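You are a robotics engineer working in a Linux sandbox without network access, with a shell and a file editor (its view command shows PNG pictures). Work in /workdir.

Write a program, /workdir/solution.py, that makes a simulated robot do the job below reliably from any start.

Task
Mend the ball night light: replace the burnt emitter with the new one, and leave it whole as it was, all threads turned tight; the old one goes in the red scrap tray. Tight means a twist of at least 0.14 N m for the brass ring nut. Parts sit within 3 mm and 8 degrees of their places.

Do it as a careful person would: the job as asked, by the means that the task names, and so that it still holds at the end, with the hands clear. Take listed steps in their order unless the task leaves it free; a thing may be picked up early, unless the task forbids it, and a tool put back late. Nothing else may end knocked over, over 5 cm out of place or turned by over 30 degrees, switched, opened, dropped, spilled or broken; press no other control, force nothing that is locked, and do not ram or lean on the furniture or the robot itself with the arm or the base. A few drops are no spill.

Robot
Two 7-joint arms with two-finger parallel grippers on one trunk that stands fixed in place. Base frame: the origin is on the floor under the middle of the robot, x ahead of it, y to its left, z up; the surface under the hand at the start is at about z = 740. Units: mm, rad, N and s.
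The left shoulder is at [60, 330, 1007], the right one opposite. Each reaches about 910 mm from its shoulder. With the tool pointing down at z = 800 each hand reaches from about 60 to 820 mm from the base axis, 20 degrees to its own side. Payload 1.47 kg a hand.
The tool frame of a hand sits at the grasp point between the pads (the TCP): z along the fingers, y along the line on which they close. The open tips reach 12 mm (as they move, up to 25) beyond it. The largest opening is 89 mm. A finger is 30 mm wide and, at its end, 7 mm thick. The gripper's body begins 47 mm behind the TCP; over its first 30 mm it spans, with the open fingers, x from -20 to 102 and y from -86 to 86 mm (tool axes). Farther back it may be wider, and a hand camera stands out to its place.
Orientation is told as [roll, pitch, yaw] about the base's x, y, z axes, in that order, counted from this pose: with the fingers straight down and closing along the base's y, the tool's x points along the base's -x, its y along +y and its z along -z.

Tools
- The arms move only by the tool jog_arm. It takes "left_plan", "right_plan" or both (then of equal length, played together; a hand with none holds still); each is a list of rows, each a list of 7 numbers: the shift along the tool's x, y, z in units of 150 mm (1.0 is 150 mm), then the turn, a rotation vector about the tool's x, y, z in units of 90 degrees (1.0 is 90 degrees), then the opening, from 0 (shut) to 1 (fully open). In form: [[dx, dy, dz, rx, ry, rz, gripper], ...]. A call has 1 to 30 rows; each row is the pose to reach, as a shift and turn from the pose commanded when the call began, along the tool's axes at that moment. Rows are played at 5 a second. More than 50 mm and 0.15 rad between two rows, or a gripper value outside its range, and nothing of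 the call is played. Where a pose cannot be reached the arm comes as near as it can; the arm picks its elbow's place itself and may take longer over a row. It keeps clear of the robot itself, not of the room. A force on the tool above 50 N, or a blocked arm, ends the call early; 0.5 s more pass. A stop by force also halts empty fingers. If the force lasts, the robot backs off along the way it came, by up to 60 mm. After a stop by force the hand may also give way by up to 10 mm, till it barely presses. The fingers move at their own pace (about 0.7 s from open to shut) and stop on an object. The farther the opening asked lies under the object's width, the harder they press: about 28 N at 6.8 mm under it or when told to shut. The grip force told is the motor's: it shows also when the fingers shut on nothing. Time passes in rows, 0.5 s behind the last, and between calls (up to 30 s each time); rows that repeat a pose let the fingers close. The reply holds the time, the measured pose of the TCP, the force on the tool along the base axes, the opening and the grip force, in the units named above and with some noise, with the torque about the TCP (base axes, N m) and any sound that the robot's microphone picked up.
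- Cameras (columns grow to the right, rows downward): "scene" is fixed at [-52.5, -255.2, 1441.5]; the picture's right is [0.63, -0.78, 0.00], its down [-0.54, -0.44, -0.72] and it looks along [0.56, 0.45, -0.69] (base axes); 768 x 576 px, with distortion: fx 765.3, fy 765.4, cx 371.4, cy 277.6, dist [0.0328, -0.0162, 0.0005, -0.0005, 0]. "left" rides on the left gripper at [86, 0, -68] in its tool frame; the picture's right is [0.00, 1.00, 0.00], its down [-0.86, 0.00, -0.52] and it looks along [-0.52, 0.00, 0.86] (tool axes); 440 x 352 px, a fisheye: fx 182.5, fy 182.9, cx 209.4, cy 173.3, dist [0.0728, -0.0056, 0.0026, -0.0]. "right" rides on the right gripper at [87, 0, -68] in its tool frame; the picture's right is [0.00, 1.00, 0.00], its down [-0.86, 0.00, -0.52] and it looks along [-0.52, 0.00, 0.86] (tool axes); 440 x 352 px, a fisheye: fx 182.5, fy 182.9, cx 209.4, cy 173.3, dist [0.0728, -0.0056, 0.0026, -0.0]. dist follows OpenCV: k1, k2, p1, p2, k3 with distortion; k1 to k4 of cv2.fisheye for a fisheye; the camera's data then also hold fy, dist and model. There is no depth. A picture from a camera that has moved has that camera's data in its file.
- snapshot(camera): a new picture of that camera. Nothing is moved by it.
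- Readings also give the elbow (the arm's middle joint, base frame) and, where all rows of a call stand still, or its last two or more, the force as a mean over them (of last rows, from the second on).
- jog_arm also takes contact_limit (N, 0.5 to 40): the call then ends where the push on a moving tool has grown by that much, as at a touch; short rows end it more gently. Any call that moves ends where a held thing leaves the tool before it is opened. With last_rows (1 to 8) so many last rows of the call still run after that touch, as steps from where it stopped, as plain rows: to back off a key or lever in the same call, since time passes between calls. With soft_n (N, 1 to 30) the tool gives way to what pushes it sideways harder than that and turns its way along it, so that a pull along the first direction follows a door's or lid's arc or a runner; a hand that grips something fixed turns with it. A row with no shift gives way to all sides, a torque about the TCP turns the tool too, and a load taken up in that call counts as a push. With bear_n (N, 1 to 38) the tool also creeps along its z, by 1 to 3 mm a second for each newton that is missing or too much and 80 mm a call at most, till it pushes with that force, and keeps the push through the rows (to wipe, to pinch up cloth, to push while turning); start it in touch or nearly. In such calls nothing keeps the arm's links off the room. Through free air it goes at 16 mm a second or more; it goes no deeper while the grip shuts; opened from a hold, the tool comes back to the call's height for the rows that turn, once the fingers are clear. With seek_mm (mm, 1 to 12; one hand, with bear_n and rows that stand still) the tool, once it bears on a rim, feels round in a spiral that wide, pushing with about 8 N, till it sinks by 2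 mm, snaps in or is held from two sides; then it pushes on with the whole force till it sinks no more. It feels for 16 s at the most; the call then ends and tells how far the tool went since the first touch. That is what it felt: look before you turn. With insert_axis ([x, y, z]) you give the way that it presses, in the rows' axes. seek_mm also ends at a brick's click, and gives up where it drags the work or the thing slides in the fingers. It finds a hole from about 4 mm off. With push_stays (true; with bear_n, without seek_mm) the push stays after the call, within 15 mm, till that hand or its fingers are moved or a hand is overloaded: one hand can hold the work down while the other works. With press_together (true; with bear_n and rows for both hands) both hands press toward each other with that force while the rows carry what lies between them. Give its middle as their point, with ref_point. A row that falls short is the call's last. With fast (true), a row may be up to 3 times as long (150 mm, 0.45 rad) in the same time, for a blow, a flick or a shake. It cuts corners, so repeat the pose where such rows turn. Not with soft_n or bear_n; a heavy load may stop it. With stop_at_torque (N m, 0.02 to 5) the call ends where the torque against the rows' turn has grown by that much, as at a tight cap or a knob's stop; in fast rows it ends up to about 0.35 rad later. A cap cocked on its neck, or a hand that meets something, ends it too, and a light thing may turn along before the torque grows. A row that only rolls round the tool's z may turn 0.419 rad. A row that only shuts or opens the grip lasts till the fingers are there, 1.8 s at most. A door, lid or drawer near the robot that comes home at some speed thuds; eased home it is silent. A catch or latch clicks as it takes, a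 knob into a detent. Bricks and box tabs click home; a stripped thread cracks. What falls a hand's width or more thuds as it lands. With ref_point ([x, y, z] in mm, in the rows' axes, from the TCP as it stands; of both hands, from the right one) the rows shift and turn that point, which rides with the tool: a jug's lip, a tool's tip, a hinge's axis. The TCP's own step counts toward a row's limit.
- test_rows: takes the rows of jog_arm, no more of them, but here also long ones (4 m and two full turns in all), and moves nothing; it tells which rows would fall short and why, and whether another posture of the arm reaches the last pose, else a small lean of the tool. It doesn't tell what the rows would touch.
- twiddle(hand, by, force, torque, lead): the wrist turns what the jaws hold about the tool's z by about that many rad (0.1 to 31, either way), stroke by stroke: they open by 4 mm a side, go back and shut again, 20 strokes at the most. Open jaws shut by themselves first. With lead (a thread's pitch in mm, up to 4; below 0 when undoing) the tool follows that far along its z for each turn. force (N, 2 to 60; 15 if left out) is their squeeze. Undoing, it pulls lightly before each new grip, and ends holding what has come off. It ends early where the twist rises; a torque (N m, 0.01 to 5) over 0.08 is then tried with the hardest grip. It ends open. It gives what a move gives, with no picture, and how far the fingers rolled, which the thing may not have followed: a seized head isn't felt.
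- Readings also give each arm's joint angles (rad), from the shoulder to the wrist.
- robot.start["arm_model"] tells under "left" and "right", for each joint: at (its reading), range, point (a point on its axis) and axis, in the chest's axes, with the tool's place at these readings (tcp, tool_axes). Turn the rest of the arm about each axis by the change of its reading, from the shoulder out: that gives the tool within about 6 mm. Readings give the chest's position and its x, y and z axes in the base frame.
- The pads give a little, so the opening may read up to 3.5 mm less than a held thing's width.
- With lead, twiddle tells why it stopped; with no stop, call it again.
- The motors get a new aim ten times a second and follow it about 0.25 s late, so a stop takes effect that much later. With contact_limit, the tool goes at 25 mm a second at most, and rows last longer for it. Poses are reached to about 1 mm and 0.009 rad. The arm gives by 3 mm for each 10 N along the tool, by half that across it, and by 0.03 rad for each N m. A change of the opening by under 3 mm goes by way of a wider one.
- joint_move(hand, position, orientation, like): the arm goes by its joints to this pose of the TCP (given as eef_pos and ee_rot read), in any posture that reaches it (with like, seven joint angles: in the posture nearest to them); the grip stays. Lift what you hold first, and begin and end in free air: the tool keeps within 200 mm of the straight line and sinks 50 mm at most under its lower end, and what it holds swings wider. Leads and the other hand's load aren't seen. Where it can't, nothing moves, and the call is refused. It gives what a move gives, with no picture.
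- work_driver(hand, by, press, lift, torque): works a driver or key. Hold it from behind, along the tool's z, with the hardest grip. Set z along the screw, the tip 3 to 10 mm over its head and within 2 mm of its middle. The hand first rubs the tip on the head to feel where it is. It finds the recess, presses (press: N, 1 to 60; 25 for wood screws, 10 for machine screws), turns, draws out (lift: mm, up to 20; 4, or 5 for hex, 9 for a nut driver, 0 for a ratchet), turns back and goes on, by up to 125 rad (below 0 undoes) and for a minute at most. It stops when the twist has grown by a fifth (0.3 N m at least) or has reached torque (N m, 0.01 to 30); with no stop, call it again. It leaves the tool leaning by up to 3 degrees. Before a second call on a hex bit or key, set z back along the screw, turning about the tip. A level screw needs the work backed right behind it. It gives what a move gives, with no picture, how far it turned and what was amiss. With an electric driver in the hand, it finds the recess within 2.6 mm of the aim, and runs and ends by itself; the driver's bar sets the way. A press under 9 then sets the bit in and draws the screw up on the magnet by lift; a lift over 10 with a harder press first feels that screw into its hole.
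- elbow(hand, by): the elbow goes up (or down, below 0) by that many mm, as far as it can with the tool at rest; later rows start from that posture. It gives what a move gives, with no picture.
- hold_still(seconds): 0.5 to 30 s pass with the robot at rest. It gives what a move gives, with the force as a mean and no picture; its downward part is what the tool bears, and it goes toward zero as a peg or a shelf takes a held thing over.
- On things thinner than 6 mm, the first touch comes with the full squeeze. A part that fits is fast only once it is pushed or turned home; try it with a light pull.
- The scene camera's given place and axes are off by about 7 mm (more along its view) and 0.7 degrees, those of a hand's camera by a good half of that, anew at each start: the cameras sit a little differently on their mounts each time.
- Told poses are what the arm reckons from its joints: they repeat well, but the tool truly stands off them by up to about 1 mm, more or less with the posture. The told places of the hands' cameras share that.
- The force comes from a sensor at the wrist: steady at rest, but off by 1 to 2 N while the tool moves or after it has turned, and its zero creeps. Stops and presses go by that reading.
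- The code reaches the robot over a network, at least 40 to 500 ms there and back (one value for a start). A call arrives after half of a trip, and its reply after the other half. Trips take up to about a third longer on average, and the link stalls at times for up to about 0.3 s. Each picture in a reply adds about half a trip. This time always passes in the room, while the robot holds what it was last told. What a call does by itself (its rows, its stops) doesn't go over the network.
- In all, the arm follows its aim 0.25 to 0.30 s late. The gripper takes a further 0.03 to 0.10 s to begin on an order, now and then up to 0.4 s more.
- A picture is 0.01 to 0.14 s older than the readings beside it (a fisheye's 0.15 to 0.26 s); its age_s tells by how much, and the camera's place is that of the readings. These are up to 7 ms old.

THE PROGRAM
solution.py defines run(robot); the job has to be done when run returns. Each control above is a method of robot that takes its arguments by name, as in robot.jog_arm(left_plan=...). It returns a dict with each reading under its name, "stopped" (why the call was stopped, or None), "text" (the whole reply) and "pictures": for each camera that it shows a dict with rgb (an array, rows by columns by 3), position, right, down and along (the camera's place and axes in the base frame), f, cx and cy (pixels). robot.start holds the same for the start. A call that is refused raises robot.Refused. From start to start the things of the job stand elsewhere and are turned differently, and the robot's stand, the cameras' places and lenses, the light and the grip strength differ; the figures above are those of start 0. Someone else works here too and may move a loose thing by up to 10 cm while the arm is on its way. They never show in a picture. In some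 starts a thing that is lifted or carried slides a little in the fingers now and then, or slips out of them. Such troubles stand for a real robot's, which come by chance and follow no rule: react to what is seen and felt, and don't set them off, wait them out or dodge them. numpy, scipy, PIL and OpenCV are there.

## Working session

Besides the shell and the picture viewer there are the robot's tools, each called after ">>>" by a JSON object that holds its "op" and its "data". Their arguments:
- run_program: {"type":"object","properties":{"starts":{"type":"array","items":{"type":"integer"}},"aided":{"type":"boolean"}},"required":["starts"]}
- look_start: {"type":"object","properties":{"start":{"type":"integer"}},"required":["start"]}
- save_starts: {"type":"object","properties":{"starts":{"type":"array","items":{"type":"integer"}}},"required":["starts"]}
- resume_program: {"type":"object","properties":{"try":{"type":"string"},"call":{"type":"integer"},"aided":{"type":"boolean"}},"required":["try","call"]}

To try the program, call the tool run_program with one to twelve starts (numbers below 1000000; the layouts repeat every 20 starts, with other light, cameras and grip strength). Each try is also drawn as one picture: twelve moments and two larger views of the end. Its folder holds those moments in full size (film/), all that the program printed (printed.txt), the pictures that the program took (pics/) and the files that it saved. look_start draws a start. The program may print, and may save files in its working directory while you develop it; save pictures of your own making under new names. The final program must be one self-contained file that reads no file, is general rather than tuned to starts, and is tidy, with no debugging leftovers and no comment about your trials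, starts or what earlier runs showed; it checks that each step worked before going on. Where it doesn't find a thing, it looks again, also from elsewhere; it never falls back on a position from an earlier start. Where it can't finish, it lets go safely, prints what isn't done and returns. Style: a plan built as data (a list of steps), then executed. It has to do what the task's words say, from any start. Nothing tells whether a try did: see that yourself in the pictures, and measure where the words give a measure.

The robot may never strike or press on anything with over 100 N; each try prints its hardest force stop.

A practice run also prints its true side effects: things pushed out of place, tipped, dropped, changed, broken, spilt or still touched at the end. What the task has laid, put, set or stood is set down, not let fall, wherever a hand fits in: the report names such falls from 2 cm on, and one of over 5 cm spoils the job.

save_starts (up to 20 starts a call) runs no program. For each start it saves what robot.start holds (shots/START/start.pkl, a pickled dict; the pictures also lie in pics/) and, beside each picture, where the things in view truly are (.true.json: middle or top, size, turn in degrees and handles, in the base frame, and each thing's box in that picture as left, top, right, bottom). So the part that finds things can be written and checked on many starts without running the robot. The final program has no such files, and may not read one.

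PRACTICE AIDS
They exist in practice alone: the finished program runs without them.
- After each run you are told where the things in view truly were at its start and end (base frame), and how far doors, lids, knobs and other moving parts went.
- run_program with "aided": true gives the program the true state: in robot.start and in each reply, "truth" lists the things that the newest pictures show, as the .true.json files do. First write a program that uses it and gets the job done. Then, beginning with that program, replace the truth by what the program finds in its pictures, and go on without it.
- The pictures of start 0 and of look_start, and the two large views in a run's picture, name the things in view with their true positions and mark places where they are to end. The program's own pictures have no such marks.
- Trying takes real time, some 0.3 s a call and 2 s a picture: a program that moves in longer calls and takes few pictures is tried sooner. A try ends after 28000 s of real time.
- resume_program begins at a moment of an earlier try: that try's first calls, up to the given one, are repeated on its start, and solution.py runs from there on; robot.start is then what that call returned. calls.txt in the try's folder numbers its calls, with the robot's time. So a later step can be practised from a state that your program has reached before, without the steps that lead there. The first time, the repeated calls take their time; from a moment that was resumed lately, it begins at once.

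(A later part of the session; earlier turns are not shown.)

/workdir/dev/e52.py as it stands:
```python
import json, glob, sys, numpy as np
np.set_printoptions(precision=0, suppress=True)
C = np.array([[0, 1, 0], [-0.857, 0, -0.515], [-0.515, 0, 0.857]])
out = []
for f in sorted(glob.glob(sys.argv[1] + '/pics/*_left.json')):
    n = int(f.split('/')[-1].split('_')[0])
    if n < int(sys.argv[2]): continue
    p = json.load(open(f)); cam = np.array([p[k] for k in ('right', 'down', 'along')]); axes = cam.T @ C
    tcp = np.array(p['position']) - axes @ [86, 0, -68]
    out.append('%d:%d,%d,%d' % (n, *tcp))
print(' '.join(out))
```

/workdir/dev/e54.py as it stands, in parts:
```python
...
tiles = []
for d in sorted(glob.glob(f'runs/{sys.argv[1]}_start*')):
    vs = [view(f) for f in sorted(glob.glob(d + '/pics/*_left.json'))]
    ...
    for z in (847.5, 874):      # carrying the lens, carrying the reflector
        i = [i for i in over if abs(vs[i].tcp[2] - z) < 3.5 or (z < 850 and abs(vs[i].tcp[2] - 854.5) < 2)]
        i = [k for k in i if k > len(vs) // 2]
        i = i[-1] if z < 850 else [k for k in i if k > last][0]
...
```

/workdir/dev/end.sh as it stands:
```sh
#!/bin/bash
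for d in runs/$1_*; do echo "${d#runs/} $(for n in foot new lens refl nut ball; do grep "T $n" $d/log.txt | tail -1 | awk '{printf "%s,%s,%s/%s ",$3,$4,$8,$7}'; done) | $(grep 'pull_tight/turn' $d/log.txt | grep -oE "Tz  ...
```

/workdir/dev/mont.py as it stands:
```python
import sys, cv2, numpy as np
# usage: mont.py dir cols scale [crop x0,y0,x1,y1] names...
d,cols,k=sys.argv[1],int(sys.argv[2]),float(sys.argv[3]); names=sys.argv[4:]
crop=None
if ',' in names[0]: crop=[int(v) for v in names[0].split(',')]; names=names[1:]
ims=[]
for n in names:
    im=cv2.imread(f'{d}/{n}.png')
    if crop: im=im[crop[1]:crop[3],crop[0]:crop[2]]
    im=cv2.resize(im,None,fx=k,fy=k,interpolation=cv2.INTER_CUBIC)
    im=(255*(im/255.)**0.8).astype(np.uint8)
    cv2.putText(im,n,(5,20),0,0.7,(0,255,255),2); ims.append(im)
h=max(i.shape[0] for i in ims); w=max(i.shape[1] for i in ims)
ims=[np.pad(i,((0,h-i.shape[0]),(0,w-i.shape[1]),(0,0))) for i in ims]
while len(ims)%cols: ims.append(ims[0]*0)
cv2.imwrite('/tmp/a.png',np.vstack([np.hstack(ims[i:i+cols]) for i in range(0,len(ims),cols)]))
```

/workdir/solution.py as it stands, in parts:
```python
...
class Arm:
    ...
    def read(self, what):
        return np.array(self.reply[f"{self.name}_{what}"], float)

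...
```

View /tmp/a.png

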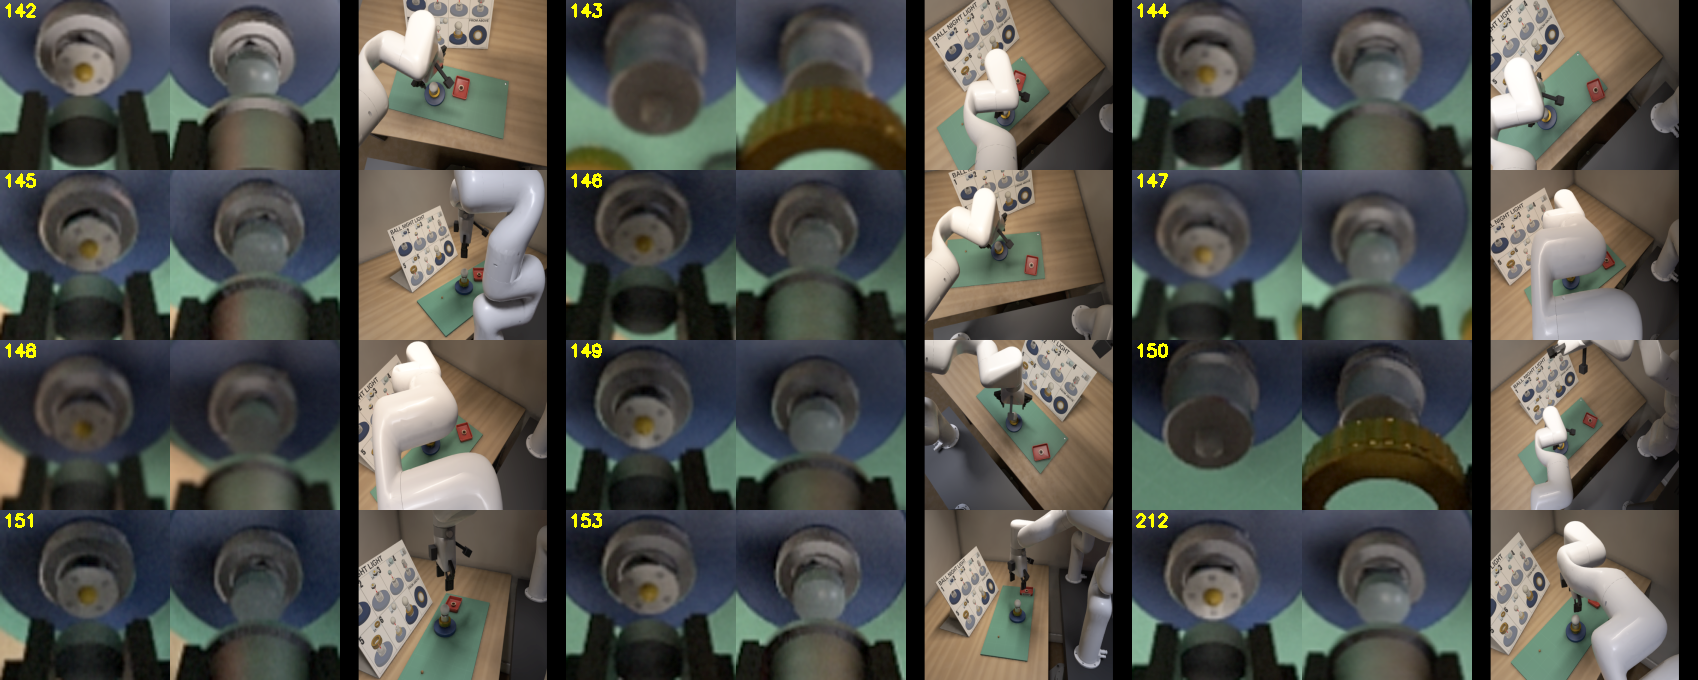

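View /workdir/runs/044_start150/film.png

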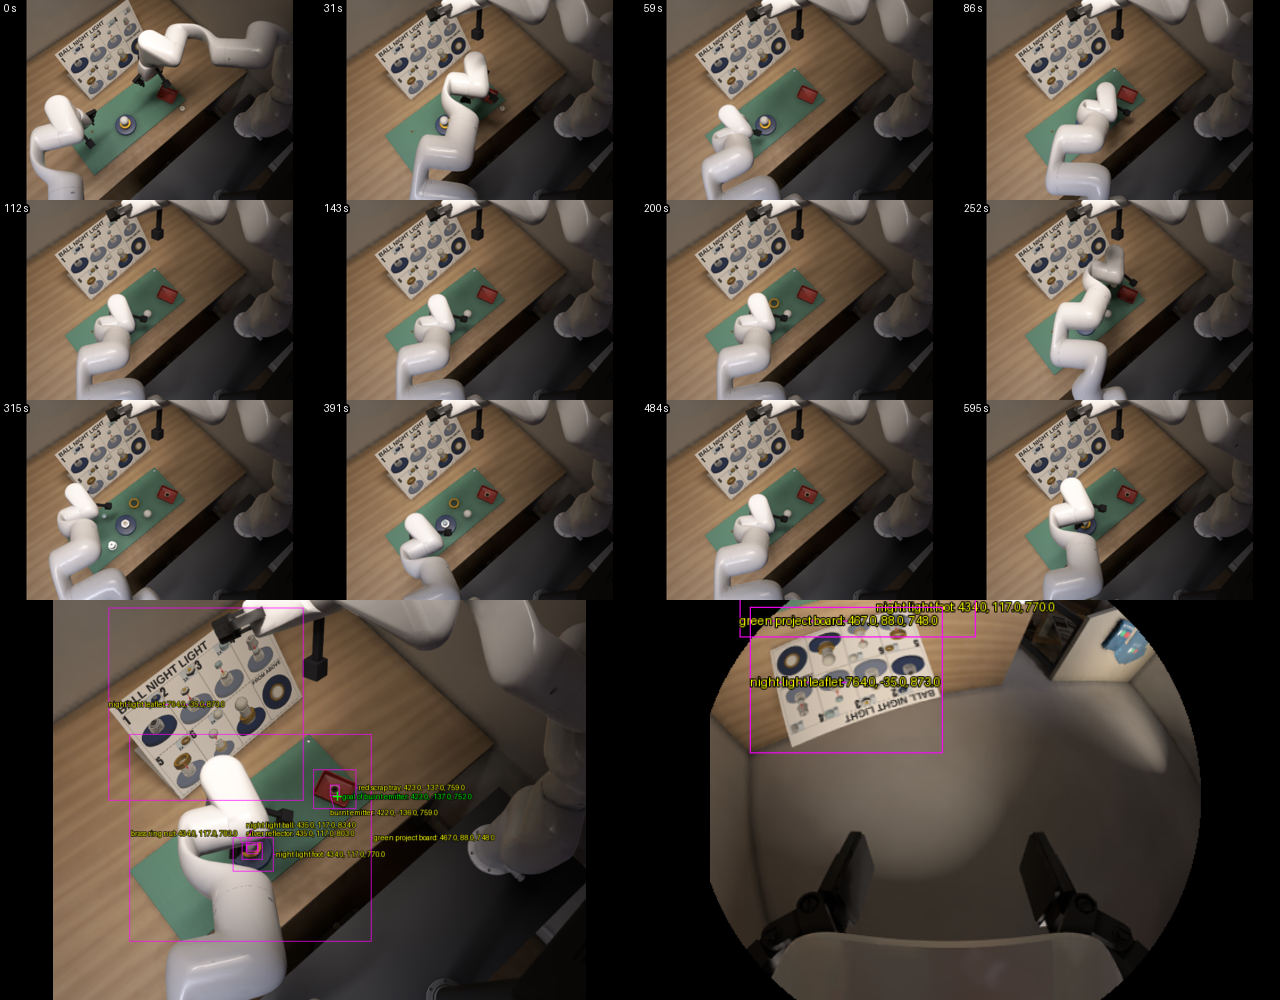

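>>> {"op": "run_program", "data": {"starts": [154,155,156,157,158,159,160,161]}}

```text
start 154: the program ran to its end; ended at 561 s after 278 calls; force stops 0; side effects: none; picture: runs/045_start154/film.png
truly, at the start (base frame, mm): night light foot middle [371.0, 16.0, 770.0], turned -112.0 degrees; silver reflector middle [371.0, 16.0, 803.0], turned -112.0 degrees; new emitter middle [243.0, -191.0, 747.0], turned 16.0 degrees; brass ring nut middle [371.0, 16.0, 783.0], turned -112.0 degrees; night light ball middle [371.0, 16.0, 834.0], turned -112.0 degrees; red scrap tray top [521.0, -29.0, 752.0], turned -46.0 degrees; green project board middle [412.0, 8.0, 748.0], turned -90.0 degrees; red scrap tray middle [521.0, -29.0, 759.0], turned -46.0 degrees; night light leaflet middle [723.0, -46.0, 873.0], turned -87.0 degrees
truly, at the end (base frame, mm): night light foot middle [371.0, 17.0, 770.0], turned -113.0 degrees; silver reflector middle [370.0, 17.0, 803.0], turned -113.0 degrees; brass ring nut middle [371.0, 17.0, 783.0], turned -8.0 degrees; night light ball middle [370.0, 17.0, 834.0], turned -113.0 degrees; burnt emitter middle [522.0, -28.0, 759.0], turned -105.0 degrees; red scrap tray top [521.0, -29.0, 752.0], turned -46.0 degrees; green project board middle [412.0, 8.0, 748.0], turned -90.0 degrees; red scrap tray middle [521.0, -29.0, 759.0], turned -46.0 degrees; night light leaflet middle [723.0, -46.0, 873.0], turned -87.0 degrees
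The night light is mended.

start 155: the program ran to its end; ended at 446 s after 272 calls; force stops 0; side effects: none; picture: runs/045_start155/film.png
truly, at the start (base frame, mm): night light foot middle [366.0, 92.0, 770.0], turned -74.0 degrees; silver reflector middle [366.0, 92.0, 803.0], turned -74.0 degrees; new emitter middle [460.0, 97.0, 755.0], turned 131.0 degrees; brass ring nut middle [366.0, 92.0, 783.0], turned -74.0 degrees; night light ball middle [366.0, 92.0, 834.0], turned -74.0 degrees; red scrap tray top [360.0, -162.0, 752.0], turned -82.0 degrees; red scrap tray middle [360.0, -162.0, 759.0], turned -82.0 degrees; green project board middle [413.0, 62.0, 748.0], turned -94.0 degrees
truly, at the end (base frame, mm): night light foot middle [365.0, 93.0, 770.0], turned -74.0 degrees; silver reflector middle [365.0, 93.0, 803.0], turned -74.0 degrees; brass ring nut middle [365.0, 93.0, 783.0], turned 23.0 degrees; night light ball middle [365.0, 93.0, 834.0], turned -74.0 degrees; burnt emitter middle [360.0, -162.0, 759.0], turned -101.0 degrees; red scrap tray top [360.0, -162.0, 752.0], turned -82.0 degrees; green project board middle [413.0, 62.0, 748.0], turned -94.0 degrees; red scrap tray middle [360.0, -162.0, 759.0], turned -82.0 degrees; night light leaflet middle [718.0, 166.0, 873.0], turned -100.0 degrees
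The night light is mended.

start 156: the program ran to its end; ended at 461 s after 270 calls; force stops 0; side effects: none; picture: runs/045_start156/film.png
truly, at the start (base frame, mm): night light foot middle [533.0, 97.0, 770.0], turned -57.0 degrees; silver reflector middle [533.0, 97.0, 803.0], turned -57.0 degrees; new emitter middle [619.0, 4.0, 755.0], turned -93.0 degrees; brass ring nut middle [533.0, 97.0, 783.0], turned -57.0 degrees; night light ball middle [533.0, 97.0, 834.0], turned -57.0 degrees; red scrap tray top [559.0, -110.0, 752.0], turned -32.0 degrees; green project board middle [570.0, 91.0, 748.0], turned -85.0 degrees; red scrap tray middle [559.0, -110.0, 759.0], turned -32.0 degrees
truly, at the end (base frame, mm): night light foot middle [531.0, 98.0, 770.0], turned -58.0 degrees; silver reflector middle [531.0, 98.0, 803.0], turned -57.0 degrees; brass ring nut middle [531.0, 98.0, 783.0], turned 43.0 degrees; night light ball middle [531.0, 98.0, 834.0], turned -57.0 degrees; burnt emitter middle [559.0, -111.0, 759.0], turned -49.0 degrees; red scrap tray top [559.0, -110.0, 752.0], turned -32.0 degrees; green project board middle [570.0, 91.0, 748.0], turned -85.0 degrees; red scrap tray middle [559.0, -110.0, 759.0], turned -32.0 degrees; night light leaflet middle [893.0, 15.0, 873.0], turned -104.0 degrees
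The night light is mended.

start 157: the program ran to its end; ended at 492 s after 265 calls; force stops 0; side effects: none; picture: runs/045_start157/film.png
truly, at the start (base frame, mm): night light foot middle [459.0, 121.0, 770.0], turned -147.0 degrees; silver reflector middle [459.0, 121.0, 803.0], turned -147.0 degrees; new emitter middle [417.0, 18.0, 755.0], turned -160.0 degrees; brass ring nut middle [459.0, 121.0, 783.0], turned -147.0 degrees; night light ball middle [459.0, 121.0, 834.0], turned -147.0 degrees; red scrap tray top [306.0, -75.0, 752.0], turned -170.0 degrees; red scrap tray middle [306.0, -75.0, 759.0], turned -170.0 degrees; green project board middle [429.0, 78.0, 748.0], turned -94.0 degrees; night light leaflet middle [738.0, 119.0, 873.0], turned -92.0 degrees
truly, at the end (base frame, mm): night light foot middle [458.0, 122.0, 770.0], turned -147.0 degrees; silver reflector middle [457.0, 122.0, 803.0], turned -148.0 degrees; brass ring nut middle [458.0, 122.0, 783.0], turned -48.0 degrees; night light ball middle [457.0, 122.0, 834.0], turned -146.0 degrees; burnt emitter middle [306.0, -74.0, 759.0], turned -89.0 degrees; red scrap tray top [307.0, -75.0, 752.0], turned -170.0 degrees; green project board middle [429.0, 78.0, 748.0], turned -94.0 degrees; night light leaflet middle [738.0, 119.0, 873.0], turned -92.0 degrees; red scrap tray middle [307.0, -75.0, 759.0], turned -170.0 degrees
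The night light is mended.

start 158: the program ran to its end; ended at 487 s after 296 calls; force stops 0; side effects: none; picture: runs/045_start158/film.png
truly, at the start (base frame, mm): night light foot middle [449.0, 61.0, 770.0], turned -77.0 degrees; silver reflector middle [449.0, 61.0, 803.0], turned -77.0 degrees; new emitter middle [554.0, 30.0, 755.0], turned 138.0 degrees; brass ring nut middle [449.0, 61.0, 783.0], turned -77.0 degrees; night light ball middle [449.0, 61.0, 834.0], turned -77.0 degrees; red scrap tray top [504.0, -81.0, 752.0], turned -107.0 degrees; red scrap tray middle [504.0, -81.0, 759.0], turned -107.0 degrees; green project board middle [464.0, 66.0, 748.0], turned -85.0 degrees; night light leaflet middle [773.0, 163.0, 873.0], turned -103.0 degrees
truly, at the end (base frame, mm): night light foot middle [447.0, 63.0, 770.0], turned -78.0 degrees; silver reflector middle [447.0, 63.0, 803.0], turned -78.0 degrees; brass ring nut middle [447.0, 63.0, 783.0], turned 25.0 degrees; night light ball middle [447.0, 63.0, 834.0], turned -77.0 degrees; burnt emitter middle [505.0, -81.0, 759.0], turned -137.0 degrees; red scrap tray top [505.0, -81.0, 752.0], turned -107.0 degrees; green project board middle [464.0, 66.0, 748.0], turned -85.0 degrees; red scrap tray middle [505.0, -81.0, 759.0], turned -107.0 degrees; night light leaflet middle [773.0, 163.0, 873.0], turned -103.0 degrees
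Could not plug in the new emitter: the new emitter is not between the fingers
The night light is mended.

start 159: the program ran to its end; ended at 578 s after 317 calls; force stops 0; side effects: none; picture: runs/045_start159/film.png
truly, at the start (base frame, mm): night light foot middle [428.0, 118.0, 770.0], turned -69.0 degrees; silver reflector middle [428.0, 118.0, 803.0], turned -69.0 degrees; new emitter middle [359.0, -102.0, 755.0], turned -48.0 degrees; brass ring nut middle [428.0, 118.0, 783.0], turned -69.0 degrees; night light ball middle [428.0, 118.0, 834.0], turned -69.0 degrees; red scrap tray top [481.0, -84.0, 752.0], turned -113.0 degrees; red scrap tray middle [481.0, -84.0, 759.0], turned -113.0 degrees; green project board middle [457.0, 74.0, 748.0], turned -98.0 degrees; night light leaflet middle [750.0, -73.0, 873.0], turned -88.0 degrees
truly, at the end (base frame, mm): night light foot middle [422.0, 121.0, 770.0], turned -69.0 degrees; silver reflector middle [423.0, 121.0, 803.0], turned -61.0 degrees; brass ring nut middle [422.0, 121.0, 783.0], turned 35.0 degrees; night light ball middle [423.0, 121.0, 834.0], turned -69.0 degrees; burnt emitter middle [481.0, -84.0, 759.0], turned -138.0 degrees; red scrap tray top [481.0, -84.0, 752.0], turned -113.0 degrees; green project board middle [457.0, 74.0, 748.0], turned -98.0 degrees; red scrap tray middle [481.0, -84.0, 759.0], turned -113.0 degrees; night light leaflet middle [750.0, -73.0, 873.0], turned -88.0 degrees
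Could not unscrew the ring nut: stopped in row 1 (left hand): the held thing left the tool; the commanded pose is now the measured one
The night light is mended.

start 160: the program ran to its end; ended at 445 s after 267 calls; force stops 0; side effects: none; picture: runs/045_start160/film.png
truly, at the start (base frame, mm): night light foot middle [383.0, 83.0, 770.0], turned -41.0 degrees; silver reflector middle [383.0, 83.0, 803.0], turned -41.0 degrees; new emitter middle [337.0, -101.0, 755.0], turned 61.0 degrees; brass ring nut middle [383.0, 83.0, 783.0], turned -41.0 degrees; night light ball middle [383.0, 83.0, 834.0], turned -41.0 degrees; red scrap tray top [481.0, -59.0, 752.0], turned 5.0 degrees; red scrap tray middle [481.0, -59.0, 759.0], turned 5.0 degrees; green project board middle [425.0, 12.0, 748.0], turned -87.0 degrees; night light leaflet middle [716.0, 41.0, 873.0], turned -99.0 degrees
truly, at the end (base frame, mm): night light foot middle [382.0, 83.0, 770.0], turned -41.0 degrees; silver reflector middle [383.0, 83.0, 803.0], turned -41.0 degrees; brass ring nut middle [382.0, 83.0, 783.0], turned 57.0 degrees; night light ball middle [383.0, 83.0, 834.0], turned -41.0 degrees; burnt emitter middle [481.0, -59.0, 759.0], turned 17.0 degrees; red scrap tray top [481.0, -59.0, 752.0], turned 5.0 degrees; green project board middle [425.0, 12.0, 748.0], turned -87.0 degrees; red scrap tray middle [481.0, -59.0, 759.0], turned 5.0 degrees; night light leaflet middle [716.0, 41.0, 873.0], turned -99.0 degrees
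The night light is mended.

start 161: the program ran to its end; ended at 455 s after 269 calls; force stops 0; side effects: none; picture: runs/045_start161/film.png
truly, at the start (base frame, mm): night light foot middle [350.0, 53.0, 770.0], turned -104.0 degrees; silver reflector middle [350.0, 53.0, 803.0], turned -104.0 degrees; new emitter middle [352.0, -175.0, 755.0], turned 156.0 degrees; brass ring nut middle [350.0, 53.0, 783.0], turned -104.0 degrees; night light ball middle [350.0, 53.0, 834.0], turned -104.0 degrees; red scrap tray top [507.0, -18.0, 752.0], turned 89.0 degrees; red scrap tray middle [507.0, -18.0, 759.0], turned 89.0 degrees; green project board middle [404.0, 12.0, 748.0], turned -84.0 degrees; night light leaflet middle [719.0, -3.0, 873.0], turned -99.0 degrees
truly, at the end (base frame, mm): night light foot middle [349.0, 54.0, 770.0], turned -105.0 degrees; silver reflector middle [349.0, 53.0, 803.0], turned -104.0 degrees; brass ring nut middle [349.0, 54.0, 783.0], turned -9.0 degrees; night light ball middle [349.0, 53.0, 834.0], turned -105.0 degrees; burnt emitter middle [508.0, -19.0, 759.0], turned -133.0 degrees; red scrap tray top [507.0, -19.0, 752.0], turned 89.0 degrees; green project board middle [405.0, 12.0, 748.0], turned -84.0 degrees; red scrap tray middle [507.0, -19.0, 759.0], turned 89.0 degrees; night light leaflet middle [719.0, -3.0, 873.0], turned -99.0 degrees
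The night light is mended.
```

```bash
cd /workdir; python - <<'EOF'
s = open('dev/e54.py').read()
s = s.replace("abs(vs[i].tcp[2] - z) < 3.5 or (z < 850 and abs(vs[i].tcp[2] - 854.5) < 2)", "abs(vs[i].tcp[2] - (854.5 if z < 850 else z)) < 2.5")
s = s.replace("sorted(glob.glob(f'runs/{sys.argv[1]}_start*'))", "[d for a in sys.argv[1:] for d in sorted(glob.glob(f'runs/{a}*'))]").replace("if k > len(vs) // 2", "if k > 18")
open('dev/e54.py', 'w').write(s)
EOF
python dev/e54.py 044_start143 044_start150 045_; python dev/e52.py runs/044_start150 130; cmp solution.py dev/final_044.py && echo same
```

```text
134:435,116,840 141:554,193,853 149:435,116,833 156:486,-110,847 164:485,-110,847 166:434,115,825 168:471,155,825 170:501,265,825 178:433,116,846 197:557,211,833 204:433,116,833 206:486,-110,846 209:449,29,833 211:532,48,833 213:426,266,833 215:558,209,833 217:557,209,928 219:409,272,833 221:481,245,834 223:482,244,833 231:433,116,853 243:425,266,840 251:434,116,873 263:532,48,854 265:532,48,854 274:433,116,854 276:486,-111,855 279:449,28,854 281:532,49,854 283:532,49,855 285:532,49,855 292:433,116,873 351:450,29,854 359:433,116,880
same
```

View /tmp/a.png

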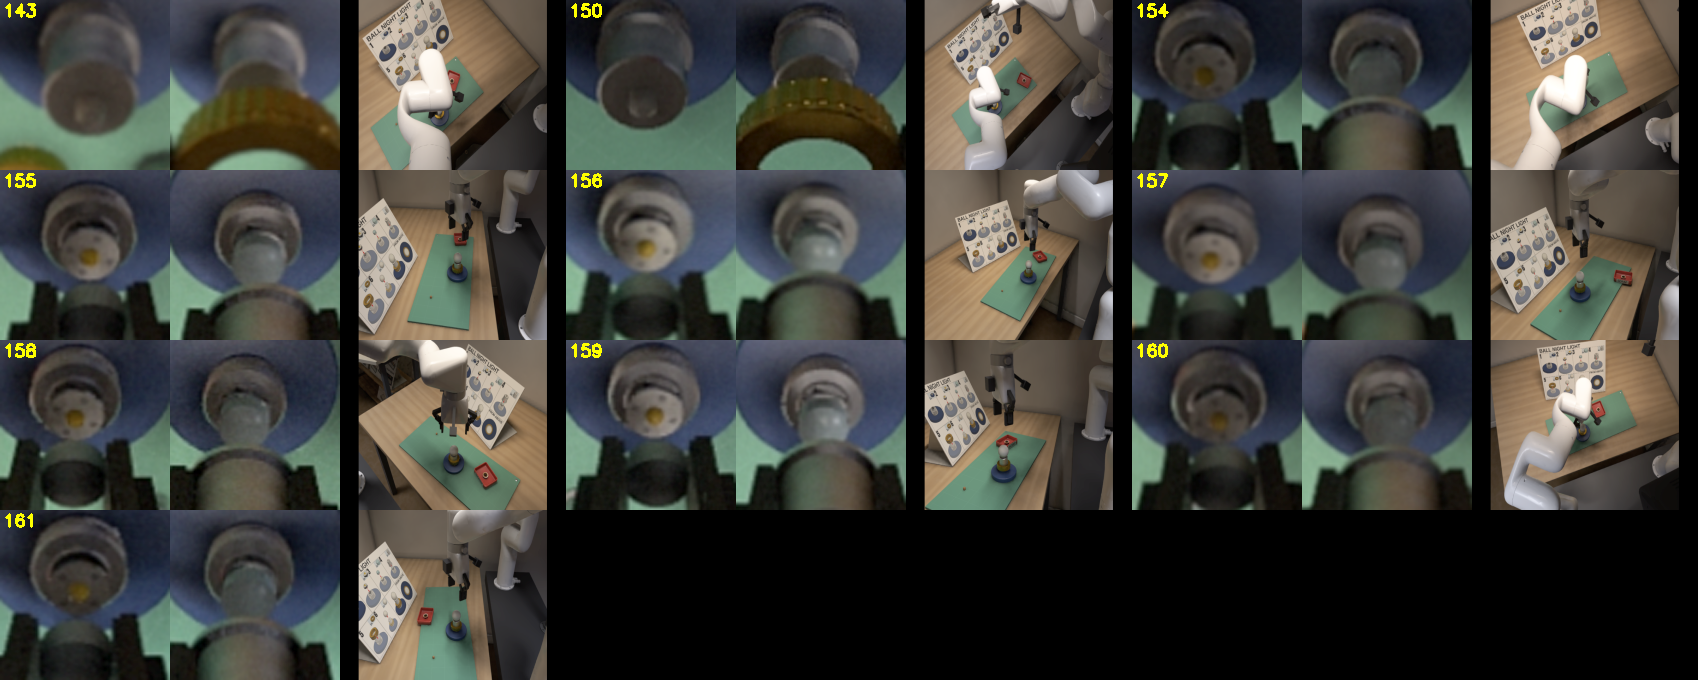

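```bash
cd /workdir; python dev/e52.py runs/045_start158 150; echo; python dev/e52.py runs/045_start159 20; grep -ihE "hardest|force" runs/04[45]_*/printed.txt | sort | uniq -c; dev/end.sh 040
```

```text
151:489,97,825 153:557,61,824 161:446,61,825 163:562,-43,847 166:556,61,824 168:557,61,928 170:549,155,825 172:529,203,825 174:452,-23,824 176:443,209,825 179:469,294,825 181:446,62,825 183:488,98,825 185:549,156,824 193:446,62,846 215:470,294,834 222:445,62,854 234:443,209,839 242:446,62,873 254:453,-22,854 256:453,-22,854 264:446,62,872 322:530,205,855 330:445,62,881

20:395,-55,977 22:405,-84,886 25:426,118,885 32:484,253,880 42:427,119,855 98:427,120,855 101:533,-46,855 103:406,-83,854 105:494,271,855 108:461,153,855 110:462,152,927 112:396,-54,977 114:425,165,977 117:335,55,977 119:416,-5,977 122:416,294,977 124:461,152,854 126:462,152,928 128:395,-54,977 131:426,165,978 133:335,55,977 135:415,-5,977 138:415,294,977 140:426,119,855 147:413,25,872 156:426,119,854 158:422,120,854 165:546,189,873 174:423,121,841 181:520,52,853 188:422,120,833 195:533,-47,847 203:532,-48,848 205:423,121,825 207:460,160,825 209:405,-85,825 217:420,122,846 239:536,64,834 246:421,121,854 258:558,205,841 266:422,122,873 278:429,35,855 280:430,36,855 288:421,122,873 347:494,270,854 354:422,121,880
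040_start103 392,108,748/0 392,108,786/0 392,108,796/0 393,109,784/0 392,108,775/0 393,109,814/0  | .15 .19 .21 .25 
040_start122 445,212,748/0 445,212,786/0 445,212,796/0 445,212,784/0 445,212,775/0 445,212,814/0  | .13 .17 .07 .18 .2 .23 
040_start124 425,117,786/0 425,117,796/0 424,117,784/0 425,117,775/0 424,117,814/0  | .16 .19 .21 .23 
040_start133 441,136,748/0 441,136,786/0 441,136,796/0 441,136,784/0 441,136,775/0 441,136,814/0  | .18 .22 
040_start134 370,16,748/0 370,16,786/0 371,16,795/0 370,17,784/0 370,16,775/0 370,17,814/0  | .12 .16 .18 .22 
040_start140 383,83,786/0 383,82,795/0 383,83,784/0 383,83,775/0 383,83,814/0  | .14 .18 .22 .24 
040_start141 349,53,748/0 349,53,786/0 350,52,796/0 349,53,784/0 349,53,775/0 349,53,814/0  | .13 .17 .2 
040_start192 692,41,748/0 692,41,786/0 692,40,796/0 692,41,784/0 692,41,775/0 692,41,814/0  | .12 .16 .19 .22 
```

```bash
cd /workdir && L=$(python dev/e52.py runs/044_start143 150); echo $L; A=$(echo $L | tr ' ' '\n' | grep -E ":39[0-4],1[01][0-9],85[3-6]" | head -1 | cut -d: -f1); B=$(echo $L | tr ' ' '\n' | grep -E ":39[0-4],1[01][0-9],87[2-5]" | head -1 | cut -d: -f1); echo $A $B; python dev/mont.py runs 4 1.3 70,30,350,260 044_start143/pics/${A}_left 044_start143/pics/${B}_left 044_start150/pics/231_left 044_start150/pics/251_left 044_start150/pics/197_left 044_start150/pics/215_left 045_start158/pics/153_left 045_start158/pics/166_left 045_start159/pics/042_left 045_start159/pics/098_left 045_start159/pics/140_left 045_start159/pics/156_left
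```

```text
151:433,145,825 153:538,92,825 161:391,108,845 184:453,381,834 191:391,109,854 203:402,318,840 211:391,108,873 223:530,188,855 225:530,188,855 236:391,108,854 238:539,4,855 240:465,255,854 242:530,186,854 244:528,190,855 247:528,190,855 254:391,108,872 314:466,254,855 321:392,107,881
191 211
```

View /tmp/a.png

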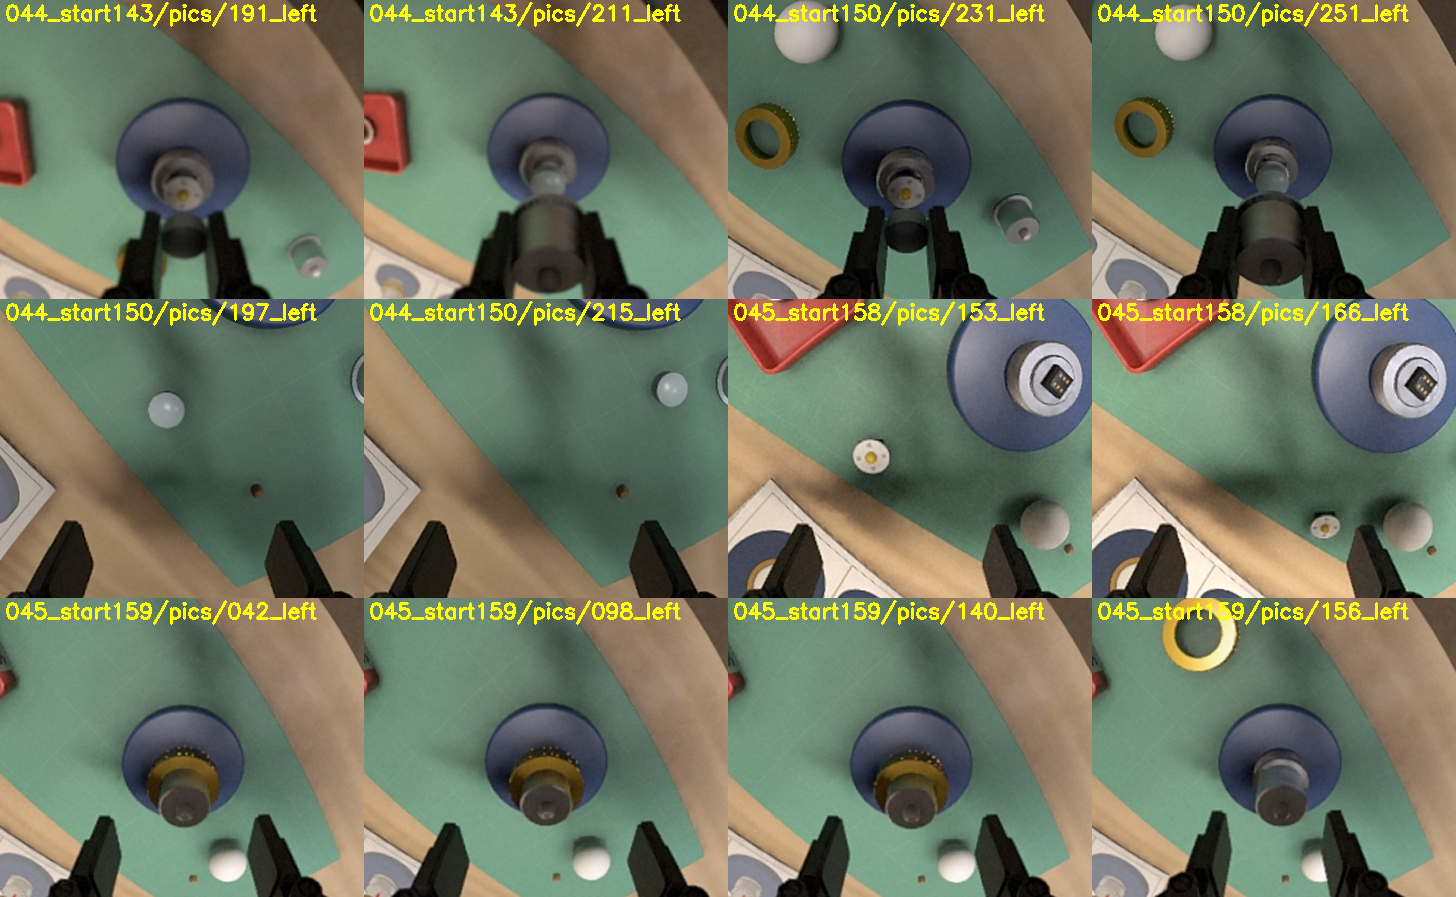

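```bash
cd /workdir && cmp solution.py runs/045_start161/solution.py && cmp solution.py runs/044_start142/solution.py && echo "solution.py is the tested file"; grep -nE "truth|open\(|pickle|sleep|TODO|debug" solution.py; grep -n "print(" solution.py
```

```text
solution.py is the tested file
1220:            print(f"Could not {words}: {trouble}")
1230:            print("Not done: " + "; ".join(words for words, *_ in PLAN[number:]))
1232:    print("The night light is mended.")
```

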